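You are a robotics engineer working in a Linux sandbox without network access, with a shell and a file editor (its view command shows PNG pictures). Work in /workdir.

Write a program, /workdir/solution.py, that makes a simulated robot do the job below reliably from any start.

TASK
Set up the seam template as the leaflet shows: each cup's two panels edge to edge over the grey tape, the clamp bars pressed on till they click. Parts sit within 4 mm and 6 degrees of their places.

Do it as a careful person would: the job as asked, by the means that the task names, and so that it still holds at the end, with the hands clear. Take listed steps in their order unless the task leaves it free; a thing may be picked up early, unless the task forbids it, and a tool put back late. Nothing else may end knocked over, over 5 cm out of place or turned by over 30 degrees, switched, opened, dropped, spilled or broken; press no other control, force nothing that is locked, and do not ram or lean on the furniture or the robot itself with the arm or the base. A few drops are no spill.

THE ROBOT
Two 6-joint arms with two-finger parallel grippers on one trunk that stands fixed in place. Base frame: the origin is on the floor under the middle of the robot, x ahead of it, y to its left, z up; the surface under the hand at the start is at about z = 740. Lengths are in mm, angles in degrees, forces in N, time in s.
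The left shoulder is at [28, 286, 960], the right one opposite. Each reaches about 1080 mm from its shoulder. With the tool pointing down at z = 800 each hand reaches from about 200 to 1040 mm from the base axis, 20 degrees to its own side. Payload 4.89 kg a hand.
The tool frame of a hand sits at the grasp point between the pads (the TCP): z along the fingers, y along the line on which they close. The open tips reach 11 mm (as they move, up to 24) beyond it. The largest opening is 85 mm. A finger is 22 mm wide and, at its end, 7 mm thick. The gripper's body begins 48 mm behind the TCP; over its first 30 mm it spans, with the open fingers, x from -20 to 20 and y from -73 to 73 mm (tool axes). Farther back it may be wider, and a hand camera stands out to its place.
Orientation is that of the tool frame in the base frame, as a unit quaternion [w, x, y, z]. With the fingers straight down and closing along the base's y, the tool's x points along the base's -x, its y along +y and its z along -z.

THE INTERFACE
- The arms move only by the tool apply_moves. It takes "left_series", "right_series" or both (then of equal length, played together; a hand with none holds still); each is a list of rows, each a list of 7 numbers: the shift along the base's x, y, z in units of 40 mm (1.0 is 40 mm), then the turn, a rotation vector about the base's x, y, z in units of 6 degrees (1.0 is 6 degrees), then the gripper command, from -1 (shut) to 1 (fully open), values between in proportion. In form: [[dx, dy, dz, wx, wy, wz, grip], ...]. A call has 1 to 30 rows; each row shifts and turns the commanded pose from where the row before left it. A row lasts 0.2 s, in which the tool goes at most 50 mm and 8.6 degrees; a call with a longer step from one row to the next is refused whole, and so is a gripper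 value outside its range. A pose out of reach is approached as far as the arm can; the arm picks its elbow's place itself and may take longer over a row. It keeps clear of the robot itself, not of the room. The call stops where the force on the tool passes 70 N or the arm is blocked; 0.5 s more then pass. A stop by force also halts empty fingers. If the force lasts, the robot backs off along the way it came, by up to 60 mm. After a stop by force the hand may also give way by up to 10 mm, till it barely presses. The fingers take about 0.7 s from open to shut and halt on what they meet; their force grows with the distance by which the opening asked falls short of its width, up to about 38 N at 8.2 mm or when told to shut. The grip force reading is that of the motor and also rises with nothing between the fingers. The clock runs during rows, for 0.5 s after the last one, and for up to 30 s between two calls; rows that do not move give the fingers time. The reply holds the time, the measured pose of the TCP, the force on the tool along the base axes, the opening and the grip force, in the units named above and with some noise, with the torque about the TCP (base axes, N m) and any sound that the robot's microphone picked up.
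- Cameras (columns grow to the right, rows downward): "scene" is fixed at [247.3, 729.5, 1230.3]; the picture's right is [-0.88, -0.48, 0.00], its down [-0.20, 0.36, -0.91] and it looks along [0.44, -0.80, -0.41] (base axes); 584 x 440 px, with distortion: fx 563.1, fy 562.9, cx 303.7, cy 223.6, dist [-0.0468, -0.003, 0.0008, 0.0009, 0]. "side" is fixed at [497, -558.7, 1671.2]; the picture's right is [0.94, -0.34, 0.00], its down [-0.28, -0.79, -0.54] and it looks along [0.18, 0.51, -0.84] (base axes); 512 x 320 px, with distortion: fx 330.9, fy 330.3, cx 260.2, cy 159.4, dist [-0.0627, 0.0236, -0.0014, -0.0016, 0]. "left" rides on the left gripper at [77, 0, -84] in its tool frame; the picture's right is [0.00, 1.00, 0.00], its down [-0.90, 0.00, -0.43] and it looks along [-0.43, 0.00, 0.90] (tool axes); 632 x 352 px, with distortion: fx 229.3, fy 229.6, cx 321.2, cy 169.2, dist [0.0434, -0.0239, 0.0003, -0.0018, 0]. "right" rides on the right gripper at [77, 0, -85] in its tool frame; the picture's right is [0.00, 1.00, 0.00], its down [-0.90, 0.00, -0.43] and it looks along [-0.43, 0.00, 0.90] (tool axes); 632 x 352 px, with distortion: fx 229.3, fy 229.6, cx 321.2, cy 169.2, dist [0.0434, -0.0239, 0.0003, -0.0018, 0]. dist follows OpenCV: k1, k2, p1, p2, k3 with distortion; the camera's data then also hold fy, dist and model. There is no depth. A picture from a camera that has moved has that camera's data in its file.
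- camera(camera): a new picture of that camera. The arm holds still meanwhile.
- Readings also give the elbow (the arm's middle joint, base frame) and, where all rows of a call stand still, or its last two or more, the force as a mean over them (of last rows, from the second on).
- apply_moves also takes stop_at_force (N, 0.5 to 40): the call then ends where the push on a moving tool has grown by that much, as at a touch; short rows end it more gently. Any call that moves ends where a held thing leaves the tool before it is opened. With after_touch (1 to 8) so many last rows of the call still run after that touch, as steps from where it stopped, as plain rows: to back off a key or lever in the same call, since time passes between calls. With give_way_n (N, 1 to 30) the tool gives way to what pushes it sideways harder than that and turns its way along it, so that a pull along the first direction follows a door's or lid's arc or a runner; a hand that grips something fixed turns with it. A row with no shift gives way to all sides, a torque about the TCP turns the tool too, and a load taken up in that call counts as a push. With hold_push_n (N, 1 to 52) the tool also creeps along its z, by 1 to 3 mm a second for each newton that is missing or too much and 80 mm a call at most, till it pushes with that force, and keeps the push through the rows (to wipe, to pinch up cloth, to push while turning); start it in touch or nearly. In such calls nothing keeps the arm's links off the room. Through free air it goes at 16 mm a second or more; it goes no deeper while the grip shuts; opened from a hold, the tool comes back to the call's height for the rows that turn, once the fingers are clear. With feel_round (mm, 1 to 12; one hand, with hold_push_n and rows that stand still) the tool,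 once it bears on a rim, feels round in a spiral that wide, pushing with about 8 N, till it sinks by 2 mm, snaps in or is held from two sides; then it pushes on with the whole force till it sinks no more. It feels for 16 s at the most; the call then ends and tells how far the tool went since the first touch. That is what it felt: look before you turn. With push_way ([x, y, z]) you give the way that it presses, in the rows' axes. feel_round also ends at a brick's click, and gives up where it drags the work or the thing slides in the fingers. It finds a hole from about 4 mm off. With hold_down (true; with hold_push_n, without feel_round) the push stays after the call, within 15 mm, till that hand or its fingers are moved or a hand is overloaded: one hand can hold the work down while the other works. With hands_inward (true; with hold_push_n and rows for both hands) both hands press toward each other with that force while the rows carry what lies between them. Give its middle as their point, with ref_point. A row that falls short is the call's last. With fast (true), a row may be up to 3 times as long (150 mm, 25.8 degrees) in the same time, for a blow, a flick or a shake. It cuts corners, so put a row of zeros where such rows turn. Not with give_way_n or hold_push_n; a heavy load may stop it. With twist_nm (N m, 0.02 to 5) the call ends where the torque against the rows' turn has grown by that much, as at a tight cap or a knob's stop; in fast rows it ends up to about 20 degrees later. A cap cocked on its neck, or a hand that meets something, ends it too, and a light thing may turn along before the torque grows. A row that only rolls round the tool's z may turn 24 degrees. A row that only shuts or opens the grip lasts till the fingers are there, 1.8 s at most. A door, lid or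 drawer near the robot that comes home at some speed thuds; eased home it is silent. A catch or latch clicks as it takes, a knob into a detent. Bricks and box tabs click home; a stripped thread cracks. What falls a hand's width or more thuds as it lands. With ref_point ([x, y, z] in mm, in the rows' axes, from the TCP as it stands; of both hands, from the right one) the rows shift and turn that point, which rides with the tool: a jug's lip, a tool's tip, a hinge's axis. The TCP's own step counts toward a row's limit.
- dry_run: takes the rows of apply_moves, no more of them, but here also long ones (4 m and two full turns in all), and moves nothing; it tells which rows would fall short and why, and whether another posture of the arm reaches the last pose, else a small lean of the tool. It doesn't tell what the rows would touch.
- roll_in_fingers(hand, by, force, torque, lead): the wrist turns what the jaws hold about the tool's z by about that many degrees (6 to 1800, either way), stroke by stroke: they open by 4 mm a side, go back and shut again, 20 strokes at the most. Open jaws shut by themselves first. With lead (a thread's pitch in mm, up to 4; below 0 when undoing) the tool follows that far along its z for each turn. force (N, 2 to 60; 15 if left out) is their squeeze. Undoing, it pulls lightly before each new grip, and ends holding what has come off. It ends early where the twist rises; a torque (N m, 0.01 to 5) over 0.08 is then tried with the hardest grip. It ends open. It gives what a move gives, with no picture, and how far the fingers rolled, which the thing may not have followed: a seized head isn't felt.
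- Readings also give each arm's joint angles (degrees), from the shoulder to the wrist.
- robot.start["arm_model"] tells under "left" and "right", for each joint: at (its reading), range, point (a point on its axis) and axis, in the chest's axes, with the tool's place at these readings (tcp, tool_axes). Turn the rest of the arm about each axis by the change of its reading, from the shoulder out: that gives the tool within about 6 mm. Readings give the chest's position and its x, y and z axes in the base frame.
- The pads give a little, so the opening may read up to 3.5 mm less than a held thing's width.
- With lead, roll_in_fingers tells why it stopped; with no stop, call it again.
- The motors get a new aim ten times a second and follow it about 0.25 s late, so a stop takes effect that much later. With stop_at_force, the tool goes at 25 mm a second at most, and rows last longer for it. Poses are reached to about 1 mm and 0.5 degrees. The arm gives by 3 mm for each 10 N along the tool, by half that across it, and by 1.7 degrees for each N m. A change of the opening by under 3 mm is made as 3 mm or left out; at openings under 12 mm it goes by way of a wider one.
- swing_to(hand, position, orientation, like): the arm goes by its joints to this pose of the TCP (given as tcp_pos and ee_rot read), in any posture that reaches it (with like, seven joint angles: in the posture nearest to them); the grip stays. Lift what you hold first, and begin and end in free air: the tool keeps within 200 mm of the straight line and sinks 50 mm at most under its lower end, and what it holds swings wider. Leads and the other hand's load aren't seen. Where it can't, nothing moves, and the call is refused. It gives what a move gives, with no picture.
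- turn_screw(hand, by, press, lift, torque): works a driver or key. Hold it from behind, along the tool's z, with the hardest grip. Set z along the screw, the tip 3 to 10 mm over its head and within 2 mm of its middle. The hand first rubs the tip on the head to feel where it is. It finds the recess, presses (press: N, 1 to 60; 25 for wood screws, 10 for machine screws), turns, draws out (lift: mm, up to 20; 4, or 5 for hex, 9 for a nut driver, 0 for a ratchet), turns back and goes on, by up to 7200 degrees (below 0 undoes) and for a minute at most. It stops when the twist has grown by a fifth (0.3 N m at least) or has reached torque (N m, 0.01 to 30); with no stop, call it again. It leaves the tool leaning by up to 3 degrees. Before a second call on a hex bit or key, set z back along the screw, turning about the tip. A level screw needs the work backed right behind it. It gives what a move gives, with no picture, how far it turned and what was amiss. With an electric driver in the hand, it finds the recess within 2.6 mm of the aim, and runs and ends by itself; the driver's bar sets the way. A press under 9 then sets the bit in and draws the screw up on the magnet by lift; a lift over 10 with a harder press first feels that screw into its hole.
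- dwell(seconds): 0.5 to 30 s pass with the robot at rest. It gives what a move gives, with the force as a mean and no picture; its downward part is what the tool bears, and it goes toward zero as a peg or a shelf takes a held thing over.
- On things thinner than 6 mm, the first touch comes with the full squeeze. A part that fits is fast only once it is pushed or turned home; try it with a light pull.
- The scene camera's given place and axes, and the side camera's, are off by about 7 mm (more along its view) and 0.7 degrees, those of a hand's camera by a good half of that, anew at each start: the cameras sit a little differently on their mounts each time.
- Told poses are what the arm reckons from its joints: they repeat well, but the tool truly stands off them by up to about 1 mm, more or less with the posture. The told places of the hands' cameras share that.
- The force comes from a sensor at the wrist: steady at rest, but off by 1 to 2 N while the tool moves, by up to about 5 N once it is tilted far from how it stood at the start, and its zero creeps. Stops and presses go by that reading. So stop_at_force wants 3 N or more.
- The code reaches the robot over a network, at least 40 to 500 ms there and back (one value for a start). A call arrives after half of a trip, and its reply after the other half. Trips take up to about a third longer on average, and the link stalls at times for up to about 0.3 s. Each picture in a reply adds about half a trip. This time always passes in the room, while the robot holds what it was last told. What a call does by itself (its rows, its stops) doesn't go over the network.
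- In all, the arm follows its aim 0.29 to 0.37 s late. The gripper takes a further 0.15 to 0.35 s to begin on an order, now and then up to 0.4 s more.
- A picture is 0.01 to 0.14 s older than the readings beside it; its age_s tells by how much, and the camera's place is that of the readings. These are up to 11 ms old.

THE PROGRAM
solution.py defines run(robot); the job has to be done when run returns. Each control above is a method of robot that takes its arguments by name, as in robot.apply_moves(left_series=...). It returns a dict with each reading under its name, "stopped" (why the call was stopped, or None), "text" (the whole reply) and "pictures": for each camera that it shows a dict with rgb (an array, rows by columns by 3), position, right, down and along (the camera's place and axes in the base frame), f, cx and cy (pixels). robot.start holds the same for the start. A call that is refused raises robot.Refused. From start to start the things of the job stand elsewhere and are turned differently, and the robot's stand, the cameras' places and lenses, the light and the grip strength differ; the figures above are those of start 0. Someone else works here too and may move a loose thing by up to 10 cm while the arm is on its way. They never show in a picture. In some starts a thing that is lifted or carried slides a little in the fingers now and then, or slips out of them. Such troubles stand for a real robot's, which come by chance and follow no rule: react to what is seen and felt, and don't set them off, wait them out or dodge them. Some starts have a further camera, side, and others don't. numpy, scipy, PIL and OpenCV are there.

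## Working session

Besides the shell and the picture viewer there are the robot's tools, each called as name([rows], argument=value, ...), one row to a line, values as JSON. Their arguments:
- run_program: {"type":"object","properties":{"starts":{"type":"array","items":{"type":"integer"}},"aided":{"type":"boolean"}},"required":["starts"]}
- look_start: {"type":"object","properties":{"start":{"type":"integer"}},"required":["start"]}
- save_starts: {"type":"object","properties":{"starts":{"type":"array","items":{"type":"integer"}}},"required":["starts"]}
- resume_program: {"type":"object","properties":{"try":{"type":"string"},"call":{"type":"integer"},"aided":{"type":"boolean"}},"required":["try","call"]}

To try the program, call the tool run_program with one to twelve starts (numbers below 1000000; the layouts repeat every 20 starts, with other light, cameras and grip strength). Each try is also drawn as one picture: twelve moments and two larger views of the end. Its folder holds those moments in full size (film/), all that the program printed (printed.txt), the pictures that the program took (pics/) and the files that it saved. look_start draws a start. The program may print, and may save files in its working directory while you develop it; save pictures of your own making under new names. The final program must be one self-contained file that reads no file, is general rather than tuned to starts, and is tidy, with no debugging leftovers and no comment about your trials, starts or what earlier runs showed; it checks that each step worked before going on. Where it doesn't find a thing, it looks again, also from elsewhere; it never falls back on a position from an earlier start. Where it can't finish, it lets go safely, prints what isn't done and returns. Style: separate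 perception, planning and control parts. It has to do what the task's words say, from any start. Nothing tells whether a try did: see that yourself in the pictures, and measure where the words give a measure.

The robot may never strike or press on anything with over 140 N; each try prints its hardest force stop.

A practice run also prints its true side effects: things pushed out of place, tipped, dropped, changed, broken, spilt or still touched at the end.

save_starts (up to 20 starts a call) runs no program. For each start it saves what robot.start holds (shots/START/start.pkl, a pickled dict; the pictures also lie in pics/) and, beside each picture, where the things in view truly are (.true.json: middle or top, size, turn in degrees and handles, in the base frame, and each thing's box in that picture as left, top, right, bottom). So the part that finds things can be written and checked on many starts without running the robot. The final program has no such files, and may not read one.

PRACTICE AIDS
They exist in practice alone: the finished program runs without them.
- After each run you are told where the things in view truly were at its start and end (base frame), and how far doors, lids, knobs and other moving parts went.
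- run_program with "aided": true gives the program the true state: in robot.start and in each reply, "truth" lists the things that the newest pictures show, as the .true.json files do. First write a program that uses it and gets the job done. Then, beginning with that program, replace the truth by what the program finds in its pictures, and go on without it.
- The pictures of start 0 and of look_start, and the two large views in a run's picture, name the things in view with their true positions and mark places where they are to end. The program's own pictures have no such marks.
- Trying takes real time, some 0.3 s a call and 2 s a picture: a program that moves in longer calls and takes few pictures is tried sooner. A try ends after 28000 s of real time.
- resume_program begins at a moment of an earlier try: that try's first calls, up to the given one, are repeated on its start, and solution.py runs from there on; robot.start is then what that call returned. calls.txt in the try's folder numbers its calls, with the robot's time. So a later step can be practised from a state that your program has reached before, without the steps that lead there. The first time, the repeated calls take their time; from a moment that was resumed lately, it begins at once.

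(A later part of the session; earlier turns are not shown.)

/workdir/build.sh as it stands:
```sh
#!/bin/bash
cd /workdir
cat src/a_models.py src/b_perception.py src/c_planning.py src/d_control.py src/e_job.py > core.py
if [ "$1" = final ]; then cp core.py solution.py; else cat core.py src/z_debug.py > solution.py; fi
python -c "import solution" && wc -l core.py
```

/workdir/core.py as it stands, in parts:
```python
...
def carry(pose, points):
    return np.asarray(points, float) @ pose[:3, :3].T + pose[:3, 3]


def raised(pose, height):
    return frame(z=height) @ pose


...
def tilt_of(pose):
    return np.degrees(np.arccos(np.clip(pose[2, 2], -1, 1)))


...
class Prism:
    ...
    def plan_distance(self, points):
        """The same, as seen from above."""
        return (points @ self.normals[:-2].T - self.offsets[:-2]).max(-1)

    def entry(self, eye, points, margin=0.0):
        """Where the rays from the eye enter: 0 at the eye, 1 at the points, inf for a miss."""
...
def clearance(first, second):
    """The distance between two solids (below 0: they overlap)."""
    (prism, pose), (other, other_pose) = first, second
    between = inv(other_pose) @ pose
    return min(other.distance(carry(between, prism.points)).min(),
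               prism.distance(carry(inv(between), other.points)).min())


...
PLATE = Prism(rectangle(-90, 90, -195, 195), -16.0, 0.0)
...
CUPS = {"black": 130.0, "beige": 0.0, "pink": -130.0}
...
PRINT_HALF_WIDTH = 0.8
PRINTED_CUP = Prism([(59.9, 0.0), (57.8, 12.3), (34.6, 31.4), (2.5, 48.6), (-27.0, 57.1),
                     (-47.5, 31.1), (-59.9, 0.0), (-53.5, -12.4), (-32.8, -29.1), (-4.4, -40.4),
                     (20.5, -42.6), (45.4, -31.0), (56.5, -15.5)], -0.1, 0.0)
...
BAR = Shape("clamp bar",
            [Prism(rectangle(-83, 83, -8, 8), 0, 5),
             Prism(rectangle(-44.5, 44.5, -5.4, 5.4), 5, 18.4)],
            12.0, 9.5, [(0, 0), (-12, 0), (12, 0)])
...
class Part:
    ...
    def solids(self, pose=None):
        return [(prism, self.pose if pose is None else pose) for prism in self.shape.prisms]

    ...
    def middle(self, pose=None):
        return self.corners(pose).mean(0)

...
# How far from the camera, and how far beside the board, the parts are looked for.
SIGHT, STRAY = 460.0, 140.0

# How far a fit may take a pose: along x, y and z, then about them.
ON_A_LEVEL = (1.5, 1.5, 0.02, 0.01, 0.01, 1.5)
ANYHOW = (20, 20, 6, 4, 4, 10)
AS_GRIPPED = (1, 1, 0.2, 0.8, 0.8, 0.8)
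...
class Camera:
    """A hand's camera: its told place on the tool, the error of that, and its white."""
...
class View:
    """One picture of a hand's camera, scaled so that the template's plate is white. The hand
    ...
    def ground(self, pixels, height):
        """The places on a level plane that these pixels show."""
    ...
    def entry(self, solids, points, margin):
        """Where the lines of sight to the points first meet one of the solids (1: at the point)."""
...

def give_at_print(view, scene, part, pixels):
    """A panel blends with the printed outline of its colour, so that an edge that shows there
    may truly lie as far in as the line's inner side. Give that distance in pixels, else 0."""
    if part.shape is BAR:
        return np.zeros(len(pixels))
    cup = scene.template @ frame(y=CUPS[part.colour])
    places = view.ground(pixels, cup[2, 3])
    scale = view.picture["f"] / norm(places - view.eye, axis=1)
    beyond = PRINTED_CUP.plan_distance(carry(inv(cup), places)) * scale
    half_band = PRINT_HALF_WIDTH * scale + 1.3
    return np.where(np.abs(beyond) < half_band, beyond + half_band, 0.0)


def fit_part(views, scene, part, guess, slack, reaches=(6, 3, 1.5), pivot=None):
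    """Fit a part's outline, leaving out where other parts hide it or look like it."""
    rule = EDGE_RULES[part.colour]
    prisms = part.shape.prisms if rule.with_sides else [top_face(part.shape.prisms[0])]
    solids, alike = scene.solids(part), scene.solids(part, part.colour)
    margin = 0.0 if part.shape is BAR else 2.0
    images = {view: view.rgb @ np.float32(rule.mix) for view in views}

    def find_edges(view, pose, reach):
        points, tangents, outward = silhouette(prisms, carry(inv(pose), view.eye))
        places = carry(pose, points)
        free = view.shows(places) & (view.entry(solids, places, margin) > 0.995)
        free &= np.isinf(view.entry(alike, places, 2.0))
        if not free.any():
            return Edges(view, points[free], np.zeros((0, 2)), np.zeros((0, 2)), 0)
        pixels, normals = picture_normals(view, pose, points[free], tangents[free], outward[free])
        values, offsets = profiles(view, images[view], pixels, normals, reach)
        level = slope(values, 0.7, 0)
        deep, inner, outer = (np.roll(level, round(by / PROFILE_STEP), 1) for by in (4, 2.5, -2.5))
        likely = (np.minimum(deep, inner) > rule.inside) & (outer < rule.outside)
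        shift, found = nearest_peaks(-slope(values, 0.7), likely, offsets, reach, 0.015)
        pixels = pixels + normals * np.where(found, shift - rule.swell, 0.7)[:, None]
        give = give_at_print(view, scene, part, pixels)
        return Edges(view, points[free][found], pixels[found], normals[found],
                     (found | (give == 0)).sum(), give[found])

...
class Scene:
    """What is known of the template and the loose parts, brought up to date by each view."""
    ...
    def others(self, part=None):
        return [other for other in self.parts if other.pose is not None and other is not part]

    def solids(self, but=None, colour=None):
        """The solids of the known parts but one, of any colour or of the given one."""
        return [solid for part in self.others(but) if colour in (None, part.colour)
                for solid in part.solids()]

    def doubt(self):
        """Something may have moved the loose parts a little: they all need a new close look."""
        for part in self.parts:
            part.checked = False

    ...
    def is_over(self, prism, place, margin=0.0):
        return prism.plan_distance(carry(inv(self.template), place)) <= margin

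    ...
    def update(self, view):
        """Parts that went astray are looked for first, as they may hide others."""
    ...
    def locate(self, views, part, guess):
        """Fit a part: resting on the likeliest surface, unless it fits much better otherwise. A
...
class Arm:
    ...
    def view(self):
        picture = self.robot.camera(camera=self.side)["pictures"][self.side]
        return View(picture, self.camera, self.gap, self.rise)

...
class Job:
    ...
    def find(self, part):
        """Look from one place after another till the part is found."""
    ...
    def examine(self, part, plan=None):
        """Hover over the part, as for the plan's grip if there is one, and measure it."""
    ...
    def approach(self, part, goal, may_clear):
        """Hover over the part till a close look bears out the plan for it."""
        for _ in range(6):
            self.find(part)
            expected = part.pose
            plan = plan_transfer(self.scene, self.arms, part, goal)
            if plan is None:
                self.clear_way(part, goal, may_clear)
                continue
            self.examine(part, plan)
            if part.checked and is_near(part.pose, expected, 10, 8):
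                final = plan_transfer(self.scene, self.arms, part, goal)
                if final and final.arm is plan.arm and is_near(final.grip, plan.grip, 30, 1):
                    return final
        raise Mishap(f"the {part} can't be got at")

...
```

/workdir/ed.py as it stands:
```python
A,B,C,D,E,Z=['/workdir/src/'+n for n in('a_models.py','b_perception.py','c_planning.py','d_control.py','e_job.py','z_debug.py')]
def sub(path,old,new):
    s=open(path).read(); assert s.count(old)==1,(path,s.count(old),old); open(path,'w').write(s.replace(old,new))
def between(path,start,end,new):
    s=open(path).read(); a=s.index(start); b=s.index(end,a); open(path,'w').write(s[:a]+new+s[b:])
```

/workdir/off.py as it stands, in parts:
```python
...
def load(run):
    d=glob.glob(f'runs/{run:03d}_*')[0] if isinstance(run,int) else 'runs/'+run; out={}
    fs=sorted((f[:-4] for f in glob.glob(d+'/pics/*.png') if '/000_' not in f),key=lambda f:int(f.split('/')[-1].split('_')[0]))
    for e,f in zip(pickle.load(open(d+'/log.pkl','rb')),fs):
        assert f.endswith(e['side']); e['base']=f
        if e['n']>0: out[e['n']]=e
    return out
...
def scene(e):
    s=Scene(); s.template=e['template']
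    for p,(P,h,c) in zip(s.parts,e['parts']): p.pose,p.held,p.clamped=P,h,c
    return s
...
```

View /workdir/tmp/a.png

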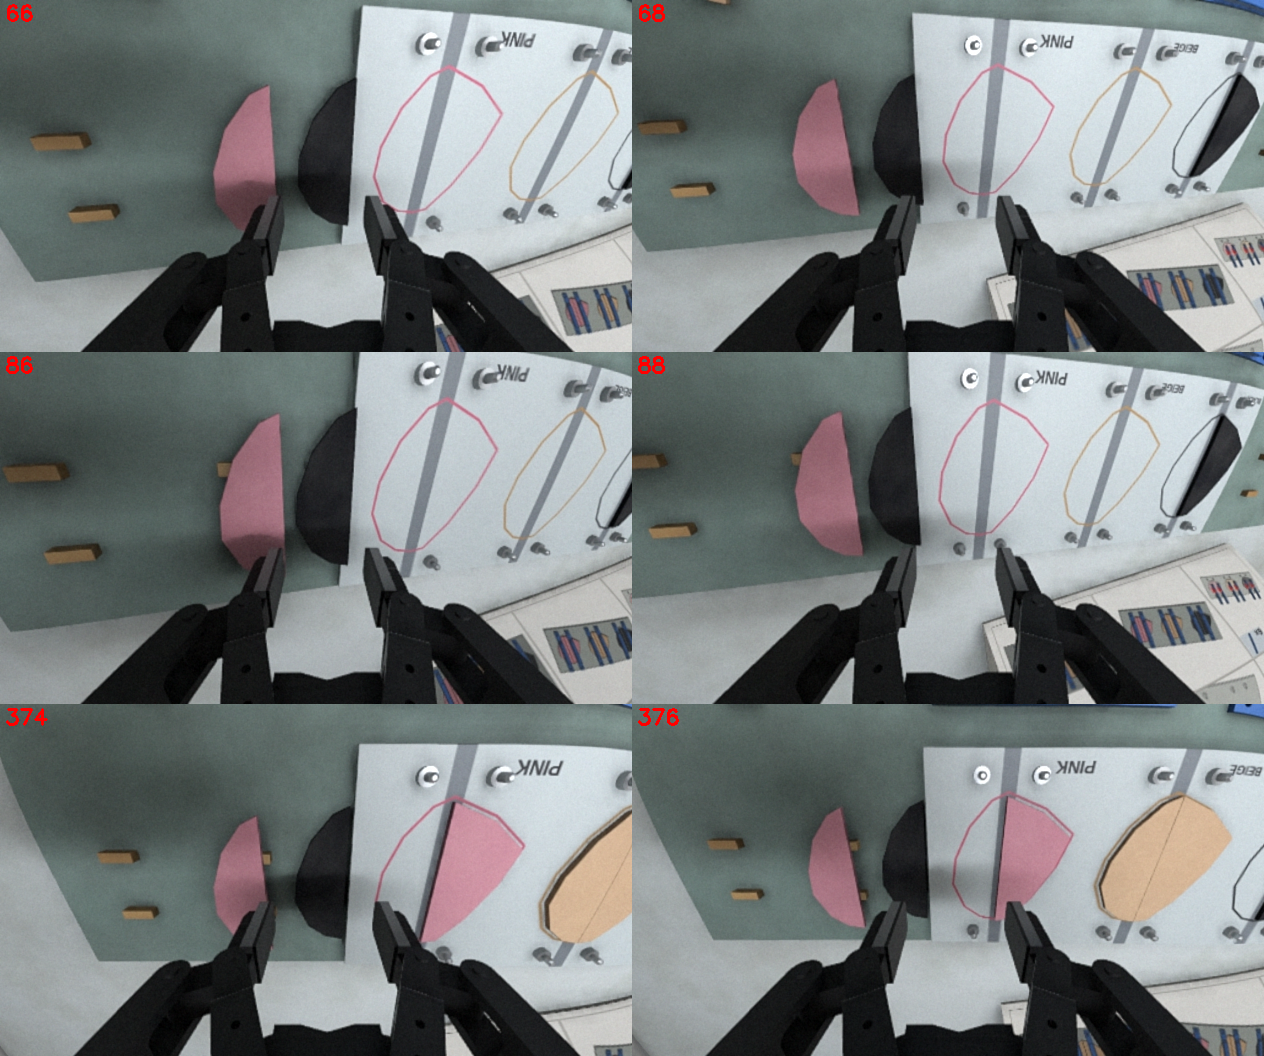

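```bash
cd /workdir && cp core.py core_old.py && python - <<'EOF'
from ed import *
sub(B, '''    """Fit a part's outline, leaving out where other parts hide it or look like it."""''',
       '''    """Fit a part's outline, leaving out where other parts hide it or look like it, and where it
    lies down in the shadow of the plate's side."""''')
sub(B, '''    margin = 0.0 if part.shape is BAR else 2.0
''', '''    margin = 0.0 if part.shape is BAR else 2.0
    beside = not scene.is_over(PLATE, part.middle(guess))
    shadow = [(PLATE, raised(scene.template, -SHADOW - 1))] if beside else []
''')
sub(B, '''        free &= np.isinf(view.entry(alike, places, 2.0))
''', '''        free &= np.isinf(view.entry(alike, places, 2.0)) & (view.entry(shadow, places, SHADOW) > 1)
''')
sub(B, '''SIGHT, STRAY = 460.0, 140.0
''', '''SIGHT, STRAY = 460.0, 140.0

# A gap beside the plate shows dark up to this width.
SHADOW = 5.0
''')
sub(B, '''    def doubt(self):''', '''    def neighbours(self, part):
        """The loose parts that lie within a finger's room of this one."""
        return [other for other in self.others(part) if not other.clamped
                and clearance(part.solids()[0], other.solids()[0]) < 25]

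    def doubt(self):''')
sub(E, '''        """Hover over the part till a close look bears out the plan for it."""
        for _ in range(6):
            self.find(part)
''', '''        """Hover over the part till a close look bears out the plan for it. After a setback, what
        lies next to it is measured anew."""
        self.find(part)
        for other in self.scene.neighbours(part):
            if part.setbacks and other.pose is not None and not other.checked:
                self.examine(other)
        for _ in range(6):
            self.find(part)
''')
EOF
./build.sh && cat > t37.py <<'EOF'
import off, core, core_old, glob, os, sys, re, numpy as np, multiprocessing as mp
from numpy.linalg import norm, inv
def mk(M,e):
    import json,cv2
    p=json.load(open(e['base']+'.json')); p['rgb']=cv2.imread(e['base']+'.png')[:,:,::-1].copy()
    c=M.Camera.__new__(M.Camera); vars(c).update(e['cam']); v=M.View(p,c,e['gap'],e.get('rise',0))
    s=M.Scene(); s.template=e['template']
    for q,(P,h,cl) in zip(s.parts,e['parts']): q.pose,q.held,q.clamped=P,h,cl
    return v,s
def work(d):
    L=off.load(os.path.basename(d)); out=[]
    for n,e in L.items():
        if e['template'] is None or not e['truth']: continue
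        v,s=mk(core,e)
        for i,p in enumerate(s.parts):
            if p.pose is None or p.held or p.clamped or s.is_over(core.PLATE,p.middle()): continue
            if norm((v.tool[:3,3]-p.middle())[:2])>35 or v.tool[2,3]>850: continue
            if core.PLATE.plan_distance(core.carry(inv(s.template)@p.pose,p.shape.prisms[0].points)).min()>16: continue
            T=[t for t in e['truth'] if t['name'].split()[0]==p.shape.name.split()[0]]
            o=p.shape.prisms[0].outline; c0=[*((o.min(0)+o.max(0))/2),9.5 if p.shape is core.BAR else 2.5]
            t=min(T,key=lambda t:norm(core.carry(p.pose,c0)-t['centre']),default=None)
            if t is None or norm(core.carry(p.pose,c0)-t['centre'])>25: continue
            row=[]
            for M in (core_old,core):
                vv,ss=mk(M,e); f=ss.locate([vv],ss.parts[i],p.pose)
                row+=[round(norm(core.carry(f.pose,c0)-t['centre']),1),round(abs(core.tilt_of(f.pose)-t['tilt']),1),round(float(f.support),2)]
            out.append((os.path.basename(d),n,str(p),t['tilt'],*map(float,row)))
    return out
if __name__=='__main__':
    with mp.Pool(2) as pool: rows=sum(pool.map(work,sorted(sum((glob.glob(f'runs/{r}_*') for r in('019','020','022','027')),[]))),[])
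    a=np.array([r[4:] for r in rows]); print(len(a),'median',np.median(a,0),'>4mm',(a[:,0]>4).sum(),(a[:,3]>4).sum(),'weak',(a[:,2]<.75).sum(),(a[:,5]<.75).sum())
    for r in rows:
        if abs(r[4]-r[7])>2 or (r[6]<.75)!=(r[9]<.75): print(r)
EOF
time python t37.py
```

```text
1912 core.py
244 median [1.5  0.7  0.99 1.4  0.6  1.  ] >4mm 35 29 weak 5 5
('020_start54', 64, 'black slim panel', 13, 1.8, 2.1, 0.97, 8.1, 13.0, 0.93)
('020_start55', 46, 'black wide panel', 11, 1.0, 0.3, 1.0, 5.5, 11.0, 1.0)
('020_start56', 65, 'black slim panel', 0, 1.5, 0.0, 0.72, 1.5, 0.0, 0.99)
('020_start56', 69, 'black slim panel', 0, 1.3, 0.0, 0.73, 1.3, 0.0, 1.0)
('020_start57', 131, 'black slim panel', 18, 2.0, 0.3, 0.96, 6.4, 18.0, 0.89)
('020_start58', 46, 'black wide panel', 11, 1.1, 0.5, 0.99, 4.6, 11.0, 1.0)
('020_start59', 444, 'clamp bar', 5, 2.0, 0.4, 1.0, 6.7, 5.0, 1.0)
('020_start59', 449, 'clamp bar', 5, 2.0, 0.3, 1.0, 6.7, 5.0, 1.0)
('022_start60', 174, 'beige wide panel', 9, 2.1, 0.3, 1.0, 4.8, 9.0, 0.9)
('022_start60', 191, 'beige wide panel', 12, 1.4, 0.9, 1.0, 5.9, 12.0, 1.0)
('022_start61', 131, 'beige wide panel', 0, 1.3, 3.0, 0.79, 16.4, 0.0, 0.35)
('022_start61', 441, 'clamp bar', 9, 9.0, 1.0, 0.86, 12.5, 9.0, 1.0)
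('022_start63', 65, 'black slim panel', 0, 19.6, 8.6, 0.87, 1.1, 0.0, 1.0)
('022_start64', 64, 'black slim panel', 13, 1.4, 0.3, 0.95, 4.7, 13.0, 0.88)
('022_start65', 46, 'black wide panel', 0, 9.5, 0.0, 0.8, 0.6, 0.0, 1.0)
('022_start65', 74, 'black wide panel', 0, 9.5, 0.0, 0.82, 0.5, 0.0, 1.0)
('022_start65', 82, 'black wide panel', 0, 9.6, 0.0, 0.81, 0.6, 0.0, 1.0)
('022_start65', 96, 'black wide panel', 0, 9.6, 0.0, 0.82, 0.6, 0.0, 1.0)
('022_start65', 109, 'black wide panel', 0, 9.5, 0.0, 0.82, 0.6, 0.0, 1.0)
('022_start65', 123, 'black wide panel', 0, 16.1, 0.0, 0.34, 4.0, 3.3, 0.6)
('027_start70', 70, 'black slim panel', 16, 1.7, 1.3, 0.98, 6.7, 16.0, 0.91)
('027_start70', 157, 'pink wide panel', 9, 1.7, 0.1, 1.0, 5.5, 9.0, 0.9)
('027_start71', 46, 'black wide panel', 0, 9.7, 0.0, 0.76, 0.8, 0.0, 1.0)
('027_start71', 59, 'black wide panel', 0, 9.7, 0.0, 0.79, 0.9, 0.0, 0.98)
('027_start71', 73, 'black wide panel', 0, 2.4, 4.6, 0.78, 1.9, 3.8, 0.55)
('027_start71', 174, 'beige wide panel', 14, 1.6, 0.7, 1.0, 6.6, 14.0, 1.0)
('027_start73', 350, 'clamp bar', 2, 2.9, 2.0, 1.0, 6.7, 2.0, 1.0)
('027_start76', 46, 'black wide panel', 9, 0.7, 0.0, 0.99, 4.8, 9.0, 0.93)
('027_start76', 60, 'black wide panel', 9, 0.4, 1.1, 0.99, 4.7, 9.0, 0.95)
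('027_start76', 71, 'black wide panel', 12, 0.7, 0.3, 1.0, 5.6, 12.0, 0.98)
('027_start76', 76, 'black wide panel', 12, 0.7, 0.1, 1.0, 5.7, 12.0, 0.98)
('027_start76', 168, 'beige wide panel', 10, 1.3, 0.6, 1.0, 4.6, 10.0, 0.98)
('027_start76', 173, 'beige wide panel', 10, 1.7, 0.6, 1.0, 4.7, 10.0, 0.98)
('027_start76', 185, 'beige wide panel', 10, 1.2, 0.3, 1.0, 4.6, 10.0, 0.98)
('027_start76', 196, 'beige wide panel', 12, 1.2, 1.1, 1.0, 5.6, 12.0, 0.96)
('027_start77', 152, 'black slim panel', 13, 1.0, 0.8, 0.98, 4.7, 13.0, 0.9)
('027_start77', 165, 'black slim panel', 13, 1.4, 1.3, 0.98, 4.7, 13.0, 0.9)
('027_start77', 178, 'black slim panel', 13, 1.4, 2.2, 0.97, 4.6, 13.0, 0.88)
('027_start77', 313, 'black slim panel', 0, 19.2, 12.1, 0.86, 1.4, 0.0, 0.89)
('027_start77', 324, 'black slim panel', 0, 19.1, 10.3, 0.88, 1.4, 0.0, 0.92)
('027_start77', 344, 'black slim panel', 0, 17.1, 7.3, 0.91, 1.4, 0.0, 1.0)
('027_start77', 358, 'black slim panel', 0, 19.1, 10.3, 0.94, 1.5, 0.0, 1.0)
('027_start77', 369, 'black slim panel', 0, 17.1, 9.1, 0.91, 1.4, 0.0, 1.0)
('027_start77', 374, 'black slim panel', 0, 18.3, 9.6, 0.96, 1.4, 0.0, 1.0)
('027_start77', 393, 'black slim panel', 0, 18.4, 9.6, 0.94, 1.2, 0.0, 1.0)
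('027_start77', 398, 'black slim panel', 0, 17.3, 7.6, 0.91, 1.1, 0.0, 1.0)
('027_start77', 418, 'black slim panel', 0, 17.7, 8.7, 0.9, 1.3, 0.0, 1.0)
('027_start77', 423, 'black slim panel', 0, 17.4, 9.6, 0.91, 1.2, 0.0, 1.0)
('027_start77', 442, 'black slim panel', 0, 18.3, 9.9, 0.96, 1.6, 0.0, 1.0)
('027_start77', 447, 'black slim panel', 0, 18.1, 10.5, 0.94, 1.3, 0.0, 1.0)
('027_start77', 466, 'black slim panel', 0, 18.1, 9.8, 0.93, 1.4, 0.0, 1.0)
('027_start77', 471, 'black slim panel', 0, 17.8, 9.1, 0.96, 1.3, 0.0, 1.0)
('027_start77', 490, 'black slim panel', 0, 18.3, 9.5, 0.91, 1.2, 0.0, 1.0)
('027_start77', 495, 'black slim panel', 0, 18.5, 10.1, 0.94, 1.3, 0.0, 1.0)
('027_start77', 514, 'black slim panel', 0, 17.6, 8.6, 0.91, 1.2, 0.0, 1.0)
('027_start77', 519, 'black slim panel', 0, 18.6, 9.8, 0.94, 1.2, 0.0, 1.0)
('027_start77', 538, 'black slim panel', 0, 18.8, 10.5, 0.95, 1.4, 0.0, 1.0)
('027_start77', 543, 'black slim panel', 0, 18.0, 8.6, 0.91, 1.3, 0.0, 1.0)
('027_start77', 562, 'black slim panel', 0, 18.2, 9.6, 0.96, 1.2, 0.0, 1.0)
('027_start77', 567, 'black slim panel', 0, 17.5, 9.7, 0.91, 1.1, 0.0, 1.0)
real	1m32.679s
user	2m30.386s
sys	0m2.297s
```

```bash
cd /workdir && python - <<'EOF'
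from ed import *
sub(B, '''    """Fit a part's outline, leaving out where other parts hide it or look like it, and where it
    lies down in the shadow of the plate's side."""''', '''    """Fit a part's outline, leaving out where other parts hide it or look like it."""''')
sub(B, '''    beside = not scene.is_over(PLATE, part.middle(guess))
    shadow = [(PLATE, raised(scene.template, -SHADOW - 1))] if beside else []
''', '')
sub(B, '''np.isinf(view.entry(alike, places, 2.0)) & (view.entry(shadow, places, SHADOW) > 1)''', '''np.isinf(view.entry(alike, places, 2.0))''')
between(B, 'def give_at_print(', 'def fit_part(', '''def give_of_edges(view, scene, part, pixels):
    """A panel blends with the printed outline of its colour, and a black one with a dark gap
    beside the plate, so that an edge that shows in such a band may truly lie as far in as the
    band reaches. Give that distance in pixels, else 0."""
    if part.shape is BAR:
        return np.zeros(len(pixels))
    places = view.ground(pixels, scene.template[2, 3])
    scale = view.picture["f"] / norm(places - view.eye, axis=1)
    places = carry(inv(scene.template), places)
    bands = [(PRINTED_CUP.plan_distance(places - (0, CUPS[part.colour], 0)), PRINT_HALF_WIDTH)]
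    if part.colour == "black":
        bands.append((DARK_GAP / 2 - PLATE.plan_distance(places), DARK_GAP / 2))
    give = np.zeros(len(pixels))
    for beyond, half_width in bands:
        beyond, half_band = beyond * scale, half_width * scale + 1.3
        give = np.where(np.abs(beyond) < half_band, beyond + half_band, give)
    return give


''')
sub(B, 'give_at_print(view, scene, part, pixels)', 'give_of_edges(view, scene, part, pixels)')
sub(B, '''# A gap beside the plate shows dark up to this width.
SHADOW = 5.0''', '''# Up to this width, a gap between the plate and a panel beside it shows as dark as a black panel.
DARK_GAP = 5.0''')
EOF
./build.sh && grep -n "def fit_part" core.py && python t37.py
```

```text
1915 core.py
686:def fit_part(views, scene, part, guess, slack, reaches=(6, 3, 1.5), pivot=None):
244 median [1.5  0.7  0.99 1.3  0.4  1.  ] >4mm 35 6 weak 5 4
('020_start56', 65, 'black slim panel', 0, 1.5, 0.0, 0.72, 1.4, 0.0, 0.99)
('020_start56', 69, 'black slim panel', 0, 1.3, 0.0, 0.73, 1.3, 0.0, 1.0)
('022_start63', 65, 'black slim panel', 0, 19.6, 8.6, 0.87, 1.1, 0.0, 1.0)
('022_start65', 46, 'black wide panel', 0, 9.5, 0.0, 0.8, 0.6, 0.0, 1.0)
('022_start65', 74, 'black wide panel', 0, 9.5, 0.0, 0.82, 0.5, 0.0, 1.0)
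('022_start65', 82, 'black wide panel', 0, 9.6, 0.0, 0.81, 0.6, 0.0, 1.0)
('022_start65', 96, 'black wide panel', 0, 9.6, 0.0, 0.82, 0.6, 0.0, 1.0)
('022_start65', 109, 'black wide panel', 0, 9.5, 0.0, 0.82, 0.6, 0.0, 1.0)
('022_start65', 123, 'black wide panel', 0, 16.1, 0.0, 0.34, 4.3, 1.6, 0.62)
('027_start71', 46, 'black wide panel', 0, 9.7, 0.0, 0.76, 0.8, 0.0, 1.0)
('027_start71', 59, 'black wide panel', 0, 9.7, 0.0, 0.79, 0.9, 0.0, 0.99)
('027_start71', 73, 'black wide panel', 0, 2.4, 4.6, 0.78, 15.0, 0.0, 0.4)
('027_start77', 313, 'black slim panel', 0, 19.2, 12.1, 0.86, 1.3, 0.0, 0.91)
('027_start77', 324, 'black slim panel', 0, 19.1, 10.3, 0.88, 1.3, 0.0, 0.92)
('027_start77', 344, 'black slim panel', 0, 17.1, 7.3, 0.91, 1.4, 0.0, 1.0)
('027_start77', 358, 'black slim panel', 0, 19.1, 10.3, 0.94, 1.4, 0.0, 1.0)
('027_start77', 369, 'black slim panel', 0, 17.1, 9.1, 0.91, 1.4, 0.0, 1.0)
('027_start77', 374, 'black slim panel', 0, 18.3, 9.6, 0.96, 1.3, 0.0, 1.0)
('027_start77', 393, 'black slim panel', 0, 18.4, 9.6, 0.94, 1.1, 0.0, 1.0)
('027_start77', 398, 'black slim panel', 0, 17.3, 7.6, 0.91, 1.0, 0.0, 1.0)
('027_start77', 418, 'black slim panel', 0, 17.7, 8.7, 0.9, 1.2, 0.0, 1.0)
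('027_start77', 423, 'black slim panel', 0, 17.4, 9.6, 0.91, 1.2, 0.0, 0.99)
('027_start77', 442, 'black slim panel', 0, 18.3, 9.9, 0.96, 1.5, 0.0, 1.0)
('027_start77', 447, 'black slim panel', 0, 18.1, 10.5, 0.94, 1.2, 0.0, 1.0)
('027_start77', 466, 'black slim panel', 0, 18.1, 9.8, 0.93, 1.4, 0.0, 0.99)
('027_start77', 471, 'black slim panel', 0, 17.8, 9.1, 0.96, 1.2, 0.0, 1.0)
('027_start77', 490, 'black slim panel', 0, 18.3, 9.5, 0.91, 1.2, 0.0, 0.99)
('027_start77', 495, 'black slim panel', 0, 18.5, 10.1, 0.94, 1.2, 0.0, 1.0)
('027_start77', 514, 'black slim panel', 0, 17.6, 8.6, 0.91, 1.0, 0.0, 1.0)
('027_start77', 519, 'black slim panel', 0, 18.6, 9.8, 0.94, 1.1, 0.0, 1.0)
('027_start77', 538, 'black slim panel', 0, 18.8, 10.5, 0.95, 1.3, 0.0, 1.0)
('027_start77', 543, 'black slim panel', 0, 18.0, 8.6, 0.91, 1.2, 0.0, 1.0)
('027_start77', 562, 'black slim panel', 0, 18.2, 9.6, 0.96, 1.1, 0.0, 1.0)
('027_start77', 567, 'black slim panel', 0, 17.5, 9.7, 0.91, 1.1, 0.0, 0.99)
```

run_program(starts=[77,71,78,79,80,81,82,83], aided=true)

```text
start 77: the program ran to its end; ended at 847 s after 429 calls; force stops 0; side effects: none; picture: runs/028_start77/film.png
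truly, at the start (base frame, mm): wide cup panel middle [745.0, 225.0, 758.0], turned -90.0 degrees; slim cup panel middle [745.0, -415.0, 758.0], turned -90.0 degrees; wide cup panel middle [745.0, 325.0, 758.0], turned -90.0 degrees; slim cup panel middle [590.0, -365.0, 758.0], turned -90.0 degrees; wide cup panel middle [590.0, 275.0, 758.0], turned -90.0 degrees; slim cup panel middle [745.0, -315.0, 758.0], turned -90.0 degrees; clamp bar middle [612.0, 60.0, 757.0], turned 0.0 degrees; clamp bar middle [612.0, -150.0, 757.0], turned 0.0 degrees; clamp bar middle [570.0, 60.0, 757.0], turned 0.0 degrees; clamp bar middle [570.0, -150.0, 757.0], turned 0.0 degrees; clamp bar middle [528.0, 60.0, 757.0], turned 0.0 degrees; clamp bar middle [498.0, -226.0, 755.0], turned 168.0 degrees; seam template board middle [670.0, -45.0, 748.0], turned -90.0 degrees; seam template middle [735.0, -45.0, 759.0], turned -90.0 degrees
truly, at the end (base frame, mm): wide cup panel middle [735.0, 113.0, 758.0], turned -90.0 degrees; slim cup panel middle [736.0, 65.0, 758.0], turned -90.0 degrees; wide cup panel middle [735.0, -17.0, 758.0], turned -90.0 degrees; slim cup panel middle [736.0, -64.0, 758.0], turned -90.0 degrees; wide cup panel middle [736.0, -146.0, 758.0], turned -90.0 degrees; slim cup panel middle [736.0, -194.0, 758.0], turned -90.0 degrees; clamp bar middle [735.0, -153.0, 771.0], turned 90.0 degrees; clamp bar middle [735.0, -67.0, 771.0], turned -90.0 degrees; clamp bar middle [735.0, 107.0, 771.0], turned 90.0 degrees; clamp bar middle [735.0, -23.0, 771.0], turned 90.0 degrees; clamp bar middle [735.0, -197.0, 771.0], turned 90.0 degrees; clamp bar middle [735.0, 63.0, 771.0], turned 90.0 degrees
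1 The template is set up.
drops 7
calls 429 pictures 86 robot s 847.0 real s 651 cpu 82

start 71: the program ran to its end; ended at 1107 s after 477 calls; force stops 0; side effects: none; picture: runs/028_start71/film.png
truly, at the start (base frame, mm): wide cup panel middle [795.0, 375.0, 758.0], turned -90.0 degrees; slim cup panel middle [795.0, -265.0, 758.0], turned -90.0 degrees; wide cup panel middle [795.0, 475.0, 758.0], turned -90.0 degrees; slim cup panel middle [640.0, -215.0, 758.0], turned -90.0 degrees; wide cup panel middle [640.0, 425.0, 758.0], turned -90.0 degrees; slim cup panel middle [795.0, -165.0, 758.0], turned -90.0 degrees; clamp bar middle [662.0, 210.0, 757.0], turned 0.0 degrees; clamp bar middle [662.0, 0.0, 757.0], turned 0.0 degrees; clamp bar middle [630.0, 299.0, 757.0], turned -2.0 degrees; clamp bar middle [620.0, 0.0, 757.0], turned 0.0 degrees; clamp bar middle [573.0, 241.0, 757.0], turned 173.0 degrees; clamp bar middle [586.0, 0.0, 757.0], turned -4.0 degrees; seam template board middle [720.0, 105.0, 748.0], turned -90.0 degrees; seam template middle [785.0, 105.0, 759.0], turned -90.0 degrees
truly, at the end (base frame, mm): wide cup panel middle [785.0, 262.0, 758.0], turned -90.0 degrees; slim cup panel middle [786.0, 214.0, 758.0], turned -90.0 degrees; wide cup panel middle [786.0, 133.0, 758.0], turned -90.0 degrees; slim cup panel middle [785.0, 85.0, 758.0], turned -90.0 degrees; wide cup panel middle [786.0, 2.0, 758.0], turned -90.0 degrees; slim cup panel middle [785.0, -46.0, 758.0], turned -90.0 degrees; clamp bar middle [785.0, 213.0, 771.0], turned 90.0 degrees; clamp bar middle [785.0, -3.0, 771.0], turned 90.0 degrees; clamp bar middle [785.0, 257.0, 771.0], turned -90.0 degrees; clamp bar middle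 [785.0, 83.0, 771.0], turned -90.0 degrees; clamp bar middle [785.0, -47.0, 771.0], turned 90.0 degrees; clamp bar middle [785.0, 127.0, 771.0], turned -90.0 degrees; seam template board middle [720.0, 105.0, 748.0], turned -90.0 degrees
1 The template is set up.
drops 6
calls 477 pictures 95 robot s 1106.8 real s 915 cpu 63

start 78: the program ran to its end; ended at 648 s after 317 calls; force stops 0; side effects: none; picture: runs/028_start78/film.png
truly, at the start (base frame, mm): wide cup panel middle [795.0, 275.0, 758.0], turned -90.0 degrees; slim cup panel middle [795.0, -365.0, 758.0], turned -90.0 degrees; wide cup panel middle [795.0, 375.0, 758.0], turned -90.0 degrees; slim cup panel middle [640.0, -315.0, 758.0], turned -90.0 degrees; wide cup panel middle [640.0, 325.0, 758.0], turned -90.0 degrees; slim cup panel middle [795.0, -265.0, 758.0], turned -90.0 degrees; clamp bar middle [662.0, 110.0, 757.0], turned 0.0 degrees; clamp bar middle [656.0, -125.0, 757.0], turned -177.0 degrees; clamp bar middle [620.0, 110.0, 757.0], turned 0.0 degrees; clamp bar middle [620.0, -100.0, 757.0], turned 0.0 degrees; clamp bar middle [578.0, 110.0, 757.0], turned 0.0 degrees; clamp bar middle [569.0, -125.0, 757.0], turned -177.0 degrees; seam template board middle [720.0, 5.0, 748.0], turned -90.0 degrees
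truly, at the end (base frame, mm): wide cup panel middle [785.0, 161.0, 758.0], turned -90.0 degrees; slim cup panel middle [785.0, 114.0, 758.0], turned -90.0 degrees; wide cup panel middle [786.0, 32.0, 758.0], turned -90.0 degrees; slim cup panel middle [784.0, -16.0, 758.0], turned -90.0 degrees; wide cup panel middle [785.0, -97.0, 758.0], turned -90.0 degrees; slim cup panel middle [785.0, -145.0, 758.0], turned -90.0 degrees; clamp bar middle [785.0, -147.0, 771.0], turned 90.0 degrees; clamp bar middle [785.0, -103.0, 771.0], turned -90.0 degrees; clamp bar middle [785.0, 113.0, 771.0], turned 90.0 degrees; clamp bar middle [785.0, -17.0, 771.0], turned -90.0 degrees; clamp bar middle [785.0, 157.0, 771.0], turned 90.0 degrees; clamp bar middle [785.0, 27.0, 771.0], turned -90.0 degrees
1 The template is set up.
drops 2
calls 317 pictures 58 robot s 648.2 real s 466 cpu 48

start 79: the program ran to its end; ended at 1175 s after 595 calls; force stops 0; side effects: none; picture: runs/028_start79/film.png
truly, at the start (base frame, mm): wide cup panel middle [795.0, 275.0, 758.0], turned -90.0 degrees; slim cup panel middle [795.0, -365.0, 758.0], turned -90.0 degrees; wide cup panel middle [795.0, 375.0, 758.0], turned -90.0 degrees; slim cup panel middle [640.0, -315.0, 758.0], turned -90.0 degrees; wide cup panel middle [640.0, 325.0, 758.0], turned -90.0 degrees; slim cup panel middle [795.0, -265.0, 758.0], turned -90.0 degrees; clamp bar middle [662.0, 110.0, 757.0], turned 0.0 degrees; clamp bar middle [662.0, -100.0, 757.0], turned 0.0 degrees; clamp bar middle [620.0, 110.0, 757.0], turned 0.0 degrees; clamp bar middle [620.0, -100.0, 757.0], turned 0.0 degrees; clamp bar middle [580.0, 129.0, 757.0], turned -3.0 degrees; clamp bar middle [578.0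, -100.0, 757.0], turned 0.0 degrees; seam template board middle [720.0, 5.0, 748.0], turned -90.0 degrees; seam template middle [785.0, 5.0, 759.0], turned -90.0 degrees
truly, at the end (base frame, mm): wide cup panel middle [784.0, 162.0, 758.0], turned -90.0 degrees; slim cup panel middle [785.0, 114.0, 758.0], turned -90.0 degrees; wide cup panel middle [784.0, 32.0, 758.0], turned -90.0 degrees; slim cup panel middle [785.0, -16.0, 758.0], turned -90.0 degrees; wide cup panel middle [784.0, -97.0, 758.0], turned -90.0 degrees; slim cup panel middle [784.0, -145.0, 758.0], turned -90.0 degrees; clamp bar middle [785.0, 113.0, 771.0], turned 90.0 degrees; clamp bar middle [784.0, -103.0, 771.0], turned 90.0 degrees; clamp bar middle [784.0, -147.0, 771.0], turned 90.0 degrees; clamp bar middle [784.0, -17.0, 771.0], turned 90.0 degrees; clamp bar middle [785.0, 157.0, 771.0], turned -90.0 degrees; clamp bar middle [784.0, 27.0, 771.0], turned -90.0 degrees
1 Trying again: the bar's holes don't find the pins.
1 The template is set up.
drops 7
calls 595 pictures 124 robot s 1175.0 real s 983 cpu 87

start 80: the program ran to its end; ended at 944 s after 392 calls; force stops 0; side effects: none; picture: runs/028_start80/film.png
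truly, at the start (base frame, mm): wide cup panel middle [795.0, 225.0, 758.0], turned -90.0 degrees; slim cup panel middle [795.0, -415.0, 758.0], turned -90.0 degrees; wide cup panel middle [795.0, 325.0, 758.0], turned -90.0 degrees; slim cup panel middle [640.0, -365.0, 758.0], turned -90.0 degrees; wide cup panel middle [640.0, 275.0, 758.0], turned -90.0 degrees; slim cup panel middle [795.0, -315.0, 758.0], turned -90.0 degrees; clamp bar middle [662.0, 60.0, 757.0], turned 0.0 degrees; clamp bar middle [662.0, -150.0, 757.0], turned 0.0 degrees; clamp bar middle [620.0, 60.0, 757.0], turned 0.0 degrees; clamp bar middle [610.0, -286.0, 757.0], turned -108.0 degrees; clamp bar middle [541.0, 102.0, 749.0], turned 176.0 degrees; clamp bar middle [578.0, -150.0, 757.0], turned 0.0 degrees; seam template board middle [720.0, -45.0, 748.0], turned -90.0 degrees; seam template middle [785.0, -45.0, 759.0], turned -90.0 degrees
truly, at the end (base frame, mm): wide cup panel middle [780.0, 113.0, 758.0], turned -89.0 degrees; slim cup panel middle [781.0, 65.0, 758.0], turned -89.0 degrees; wide cup panel middle [784.0, -16.0, 758.0], turned -89.0 degrees; slim cup panel middle [783.0, -65.0, 758.0], turned -89.0 degrees; wide cup panel middle [785.0, -147.0, 758.0], turned -89.0 degrees; slim cup panel middle [785.0, -195.0, 758.0], turned -89.0 degrees; clamp bar middle [785.0, -196.0, 771.0], turned -89.0 degrees; clamp bar middle [783.0, -66.0, 771.0], turned -89.0 degrees; clamp bar middle [781.0, 64.0, 771.0], turned -89.0 degrees; clamp bar middle [784.0, -152.0, 771.0], turned -89.0 degrees; clamp bar middle [780.0, 108.0, 771.0], turned 91.0 degrees; clamp bar middle [782.0, -22.0, 771.0], turned -89.0 degrees
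1 The template is set up.
drops 5
calls 392 pictures 80 robot s 943.9 real s 692 cpu 68

start 81: the program ran to its end; ended at 1173 s after 525 calls; force stops 0; side effects: none; picture: runs/028_start81/film.png
truly, at the start (base frame, mm): wide cup panel middle [795.0, 275.0, 758.0], turned -90.0 degrees; slim cup panel middle [795.0, -365.0, 758.0], turned -90.0 degrees; wide cup panel middle [795.0, 375.0, 758.0], turned -90.0 degrees; slim cup panel middle [640.0, -315.0, 758.0], turned -90.0 degrees; wide cup panel middle [640.0, 325.0, 758.0], turned -90.0 degrees; slim cup panel middle [795.0, -265.0, 758.0], turned -90.0 degrees; clamp bar middle [662.0, 110.0, 757.0], turned 0.0 degrees; clamp bar middle [662.0, -100.0, 757.0], turned 0.0 degrees; clamp bar middle [620.0, 110.0, 757.0], turned 0.0 degrees; clamp bar middle [620.0, -100.0, 757.0], turned 0.0 degrees; clamp bar middle [569.0, 62.0, 757.0], turned -166.0 degrees; clamp bar middle [548.0, -127.0, 755.0], turned 171.0 degrees; seam template board middle [720.0, 5.0, 748.0], turned -90.0 degrees; seam template middle [785.0, 5.0, 759.0], turned -90.0 degrees
truly, at the end (base frame, mm): wide cup panel middle [784.0, 162.0, 758.0], turned -90.0 degrees; slim cup panel middle [785.0, 115.0, 758.0], turned -90.0 degrees; wide cup panel middle [786.0, 33.0, 758.0], turned -90.0 degrees; slim cup panel middle [786.0, -16.0, 758.0], turned -90.0 degrees; wide cup panel middle [787.0, -97.0, 758.0], turned -90.0 degrees; slim cup panel middle [786.0, -145.0, 758.0], turned -90.0 degrees; clamp bar middle [785.0, 27.0, 771.0], turned 90.0 degrees; clamp bar middle [785.0, -103.0, 771.0], turned 90.0 degrees; clamp bar middle [785.0, 113.0, 771.0], turned -90.0 degrees; clamp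 bar middle [785.0, -17.0, 771.0], turned 90.0 degrees; clamp bar middle [785.0, 157.0, 771.0], turned -90.0 degrees; clamp bar middle [785.0, -147.0, 771.0], turned 90.0 degrees
1 The template is set up.
drops 7
calls 525 pictures 110 robot s 1173.3 real s 952 cpu 74

start 82: the program ran to its end; ended at 927 s after 481 calls; force stops 0; side effects: none; picture: runs/028_start82/film.png
truly, at the start (base frame, mm): wide cup panel middle [795.0, 275.0, 758.0], turned -90.0 degrees; slim cup panel middle [795.0, -365.0, 758.0], turned -90.0 degrees; wide cup panel middle [795.0, 375.0, 758.0], turned -90.0 degrees; slim cup panel middle [640.0, -315.0, 758.0], turned -90.0 degrees; wide cup panel middle [640.0, 325.0, 758.0], turned -90.0 degrees; slim cup panel middle [795.0, -265.0, 758.0], turned -90.0 degrees; clamp bar middle [662.0, 110.0, 757.0], turned 0.0 degrees; clamp bar middle [662.0, -100.0, 757.0], turned 0.0 degrees; clamp bar middle [620.0, 110.0, 757.0], turned 0.0 degrees; clamp bar middle [620.0, -100.0, 757.0], turned 0.0 degrees; clamp bar middle [578.0, 110.0, 757.0], turned 0.0 degrees; clamp bar middle [578.0, -100.0, 757.0], turned 0.0 degrees; seam template board middle [720.0, 5.0, 748.0], turned -90.0 degrees; seam template middle [785.0, 5.0, 759.0], turned -90.0 degrees
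truly, at the end (base frame, mm): wide cup panel middle [785.0, 163.0, 758.0], turned -90.0 degrees; slim cup panel middle [785.0, 115.0, 758.0], turned -90.0 degrees; wide cup panel middle [787.0, 32.0, 758.0], turned -90.0 degrees; slim cup panel middle [785.0, -16.0, 758.0], turned -90.0 degrees; wide cup panel middle [787.0, -96.0, 758.0], turned -90.0 degrees; slim cup panel middle [785.0, -144.0, 758.0], turned -90.0 degrees; clamp bar middle [785.0, -147.0, 771.0], turned 90.0 degrees; clamp bar middle [785.0, -103.0, 771.0], turned 90.0 degrees; clamp bar middle [785.0, 113.0, 771.0], turned 90.0 degrees; clamp bar middle [785.0, -17.0, 771.0], turned 90.0 degrees; clamp bar middle [785.0, 157.0, 771.0], turned 90.0 degrees; clamp bar middle [785.0, 27.0, 771.0], turned 90.0 degrees
1 The template is set up.
drops 6
calls 481 pictures 102 robot s 927.0 real s 746 cpu 74

start 83: the program ran to its end; ended at 1340 s after 580 calls; force stops 0; side effects: none; picture: runs/028_start83/film.png
truly, at the start (base frame, mm): wide cup panel middle [795.0, 275.0, 758.0], turned -90.0 degrees; slim cup panel middle [795.0, -365.0, 758.0], turned -90.0 degrees; wide cup panel middle [795.0, 375.0, 758.0], turned -90.0 degrees; slim cup panel middle [640.0, -315.0, 758.0], turned -90.0 degrees; wide cup panel middle [640.0, 325.0, 758.0], turned -90.0 degrees; slim cup panel middle [795.0, -265.0, 758.0], turned -90.0 degrees; clamp bar middle [662.0, 110.0, 757.0], turned 0.0 degrees; clamp bar middle [662.0, -100.0, 757.0], turned 0.0 degrees; clamp bar middle [620.0, 110.0, 757.0], turned 0.0 degrees; clamp bar middle [620.0, -100.0, 757.0], turned 0.0 degrees; clamp bar middle [578.0, 110.0, 757.0], turned 0.0 degrees; clamp bar middle [552.0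, -114.0, 755.0], turned 9.0 degrees; seam template board middle [720.0, 5.0, 748.0], turned -90.0 degrees; seam template middle [785.0, 5.0, 759.0], turned -90.0 degrees; seam template leaflet middle [1025.0, 122.0, 873.0], turned -89.0 degrees
truly, at the end (base frame, mm): wide cup panel middle [785.0, 163.0, 758.0], turned -90.0 degrees; slim cup panel middle [785.0, 115.0, 758.0], turned -90.0 degrees; wide cup panel middle [787.0, 32.0, 758.0], turned -90.0 degrees; slim cup panel middle [785.0, -16.0, 758.0], turned -90.0 degrees; wide cup panel middle [785.0, -96.0, 758.0], turned -90.0 degrees; slim cup panel middle [785.0, -144.0, 758.0], turned -90.0 degrees; clamp bar middle [785.0, -147.0, 771.0], turned 90.0 degrees; clamp bar middle [785.0, -103.0, 771.0], turned 90.0 degrees; clamp bar middle [785.0, 113.0, 771.0], turned -90.0 degrees; clamp bar middle [785.0, -17.0, 771.0], turned -90.0 degrees; clamp bar middle [785.0, 157.0, 771.0], turned 90.0 degrees; clamp bar middle [785.0, 27.0, 771.0], turned 90.0 degrees
2 Trying again: the fingers did not close on the black wide panel.
1 Trying again: the fingers met something on the way to the black slim panel.
1 Trying again: the fingers did not close on the clamp bar.
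1 The template is set up.
drops 7
calls 580 pictures 120 robot s 1340.1 real s 1139 cpu 84
```

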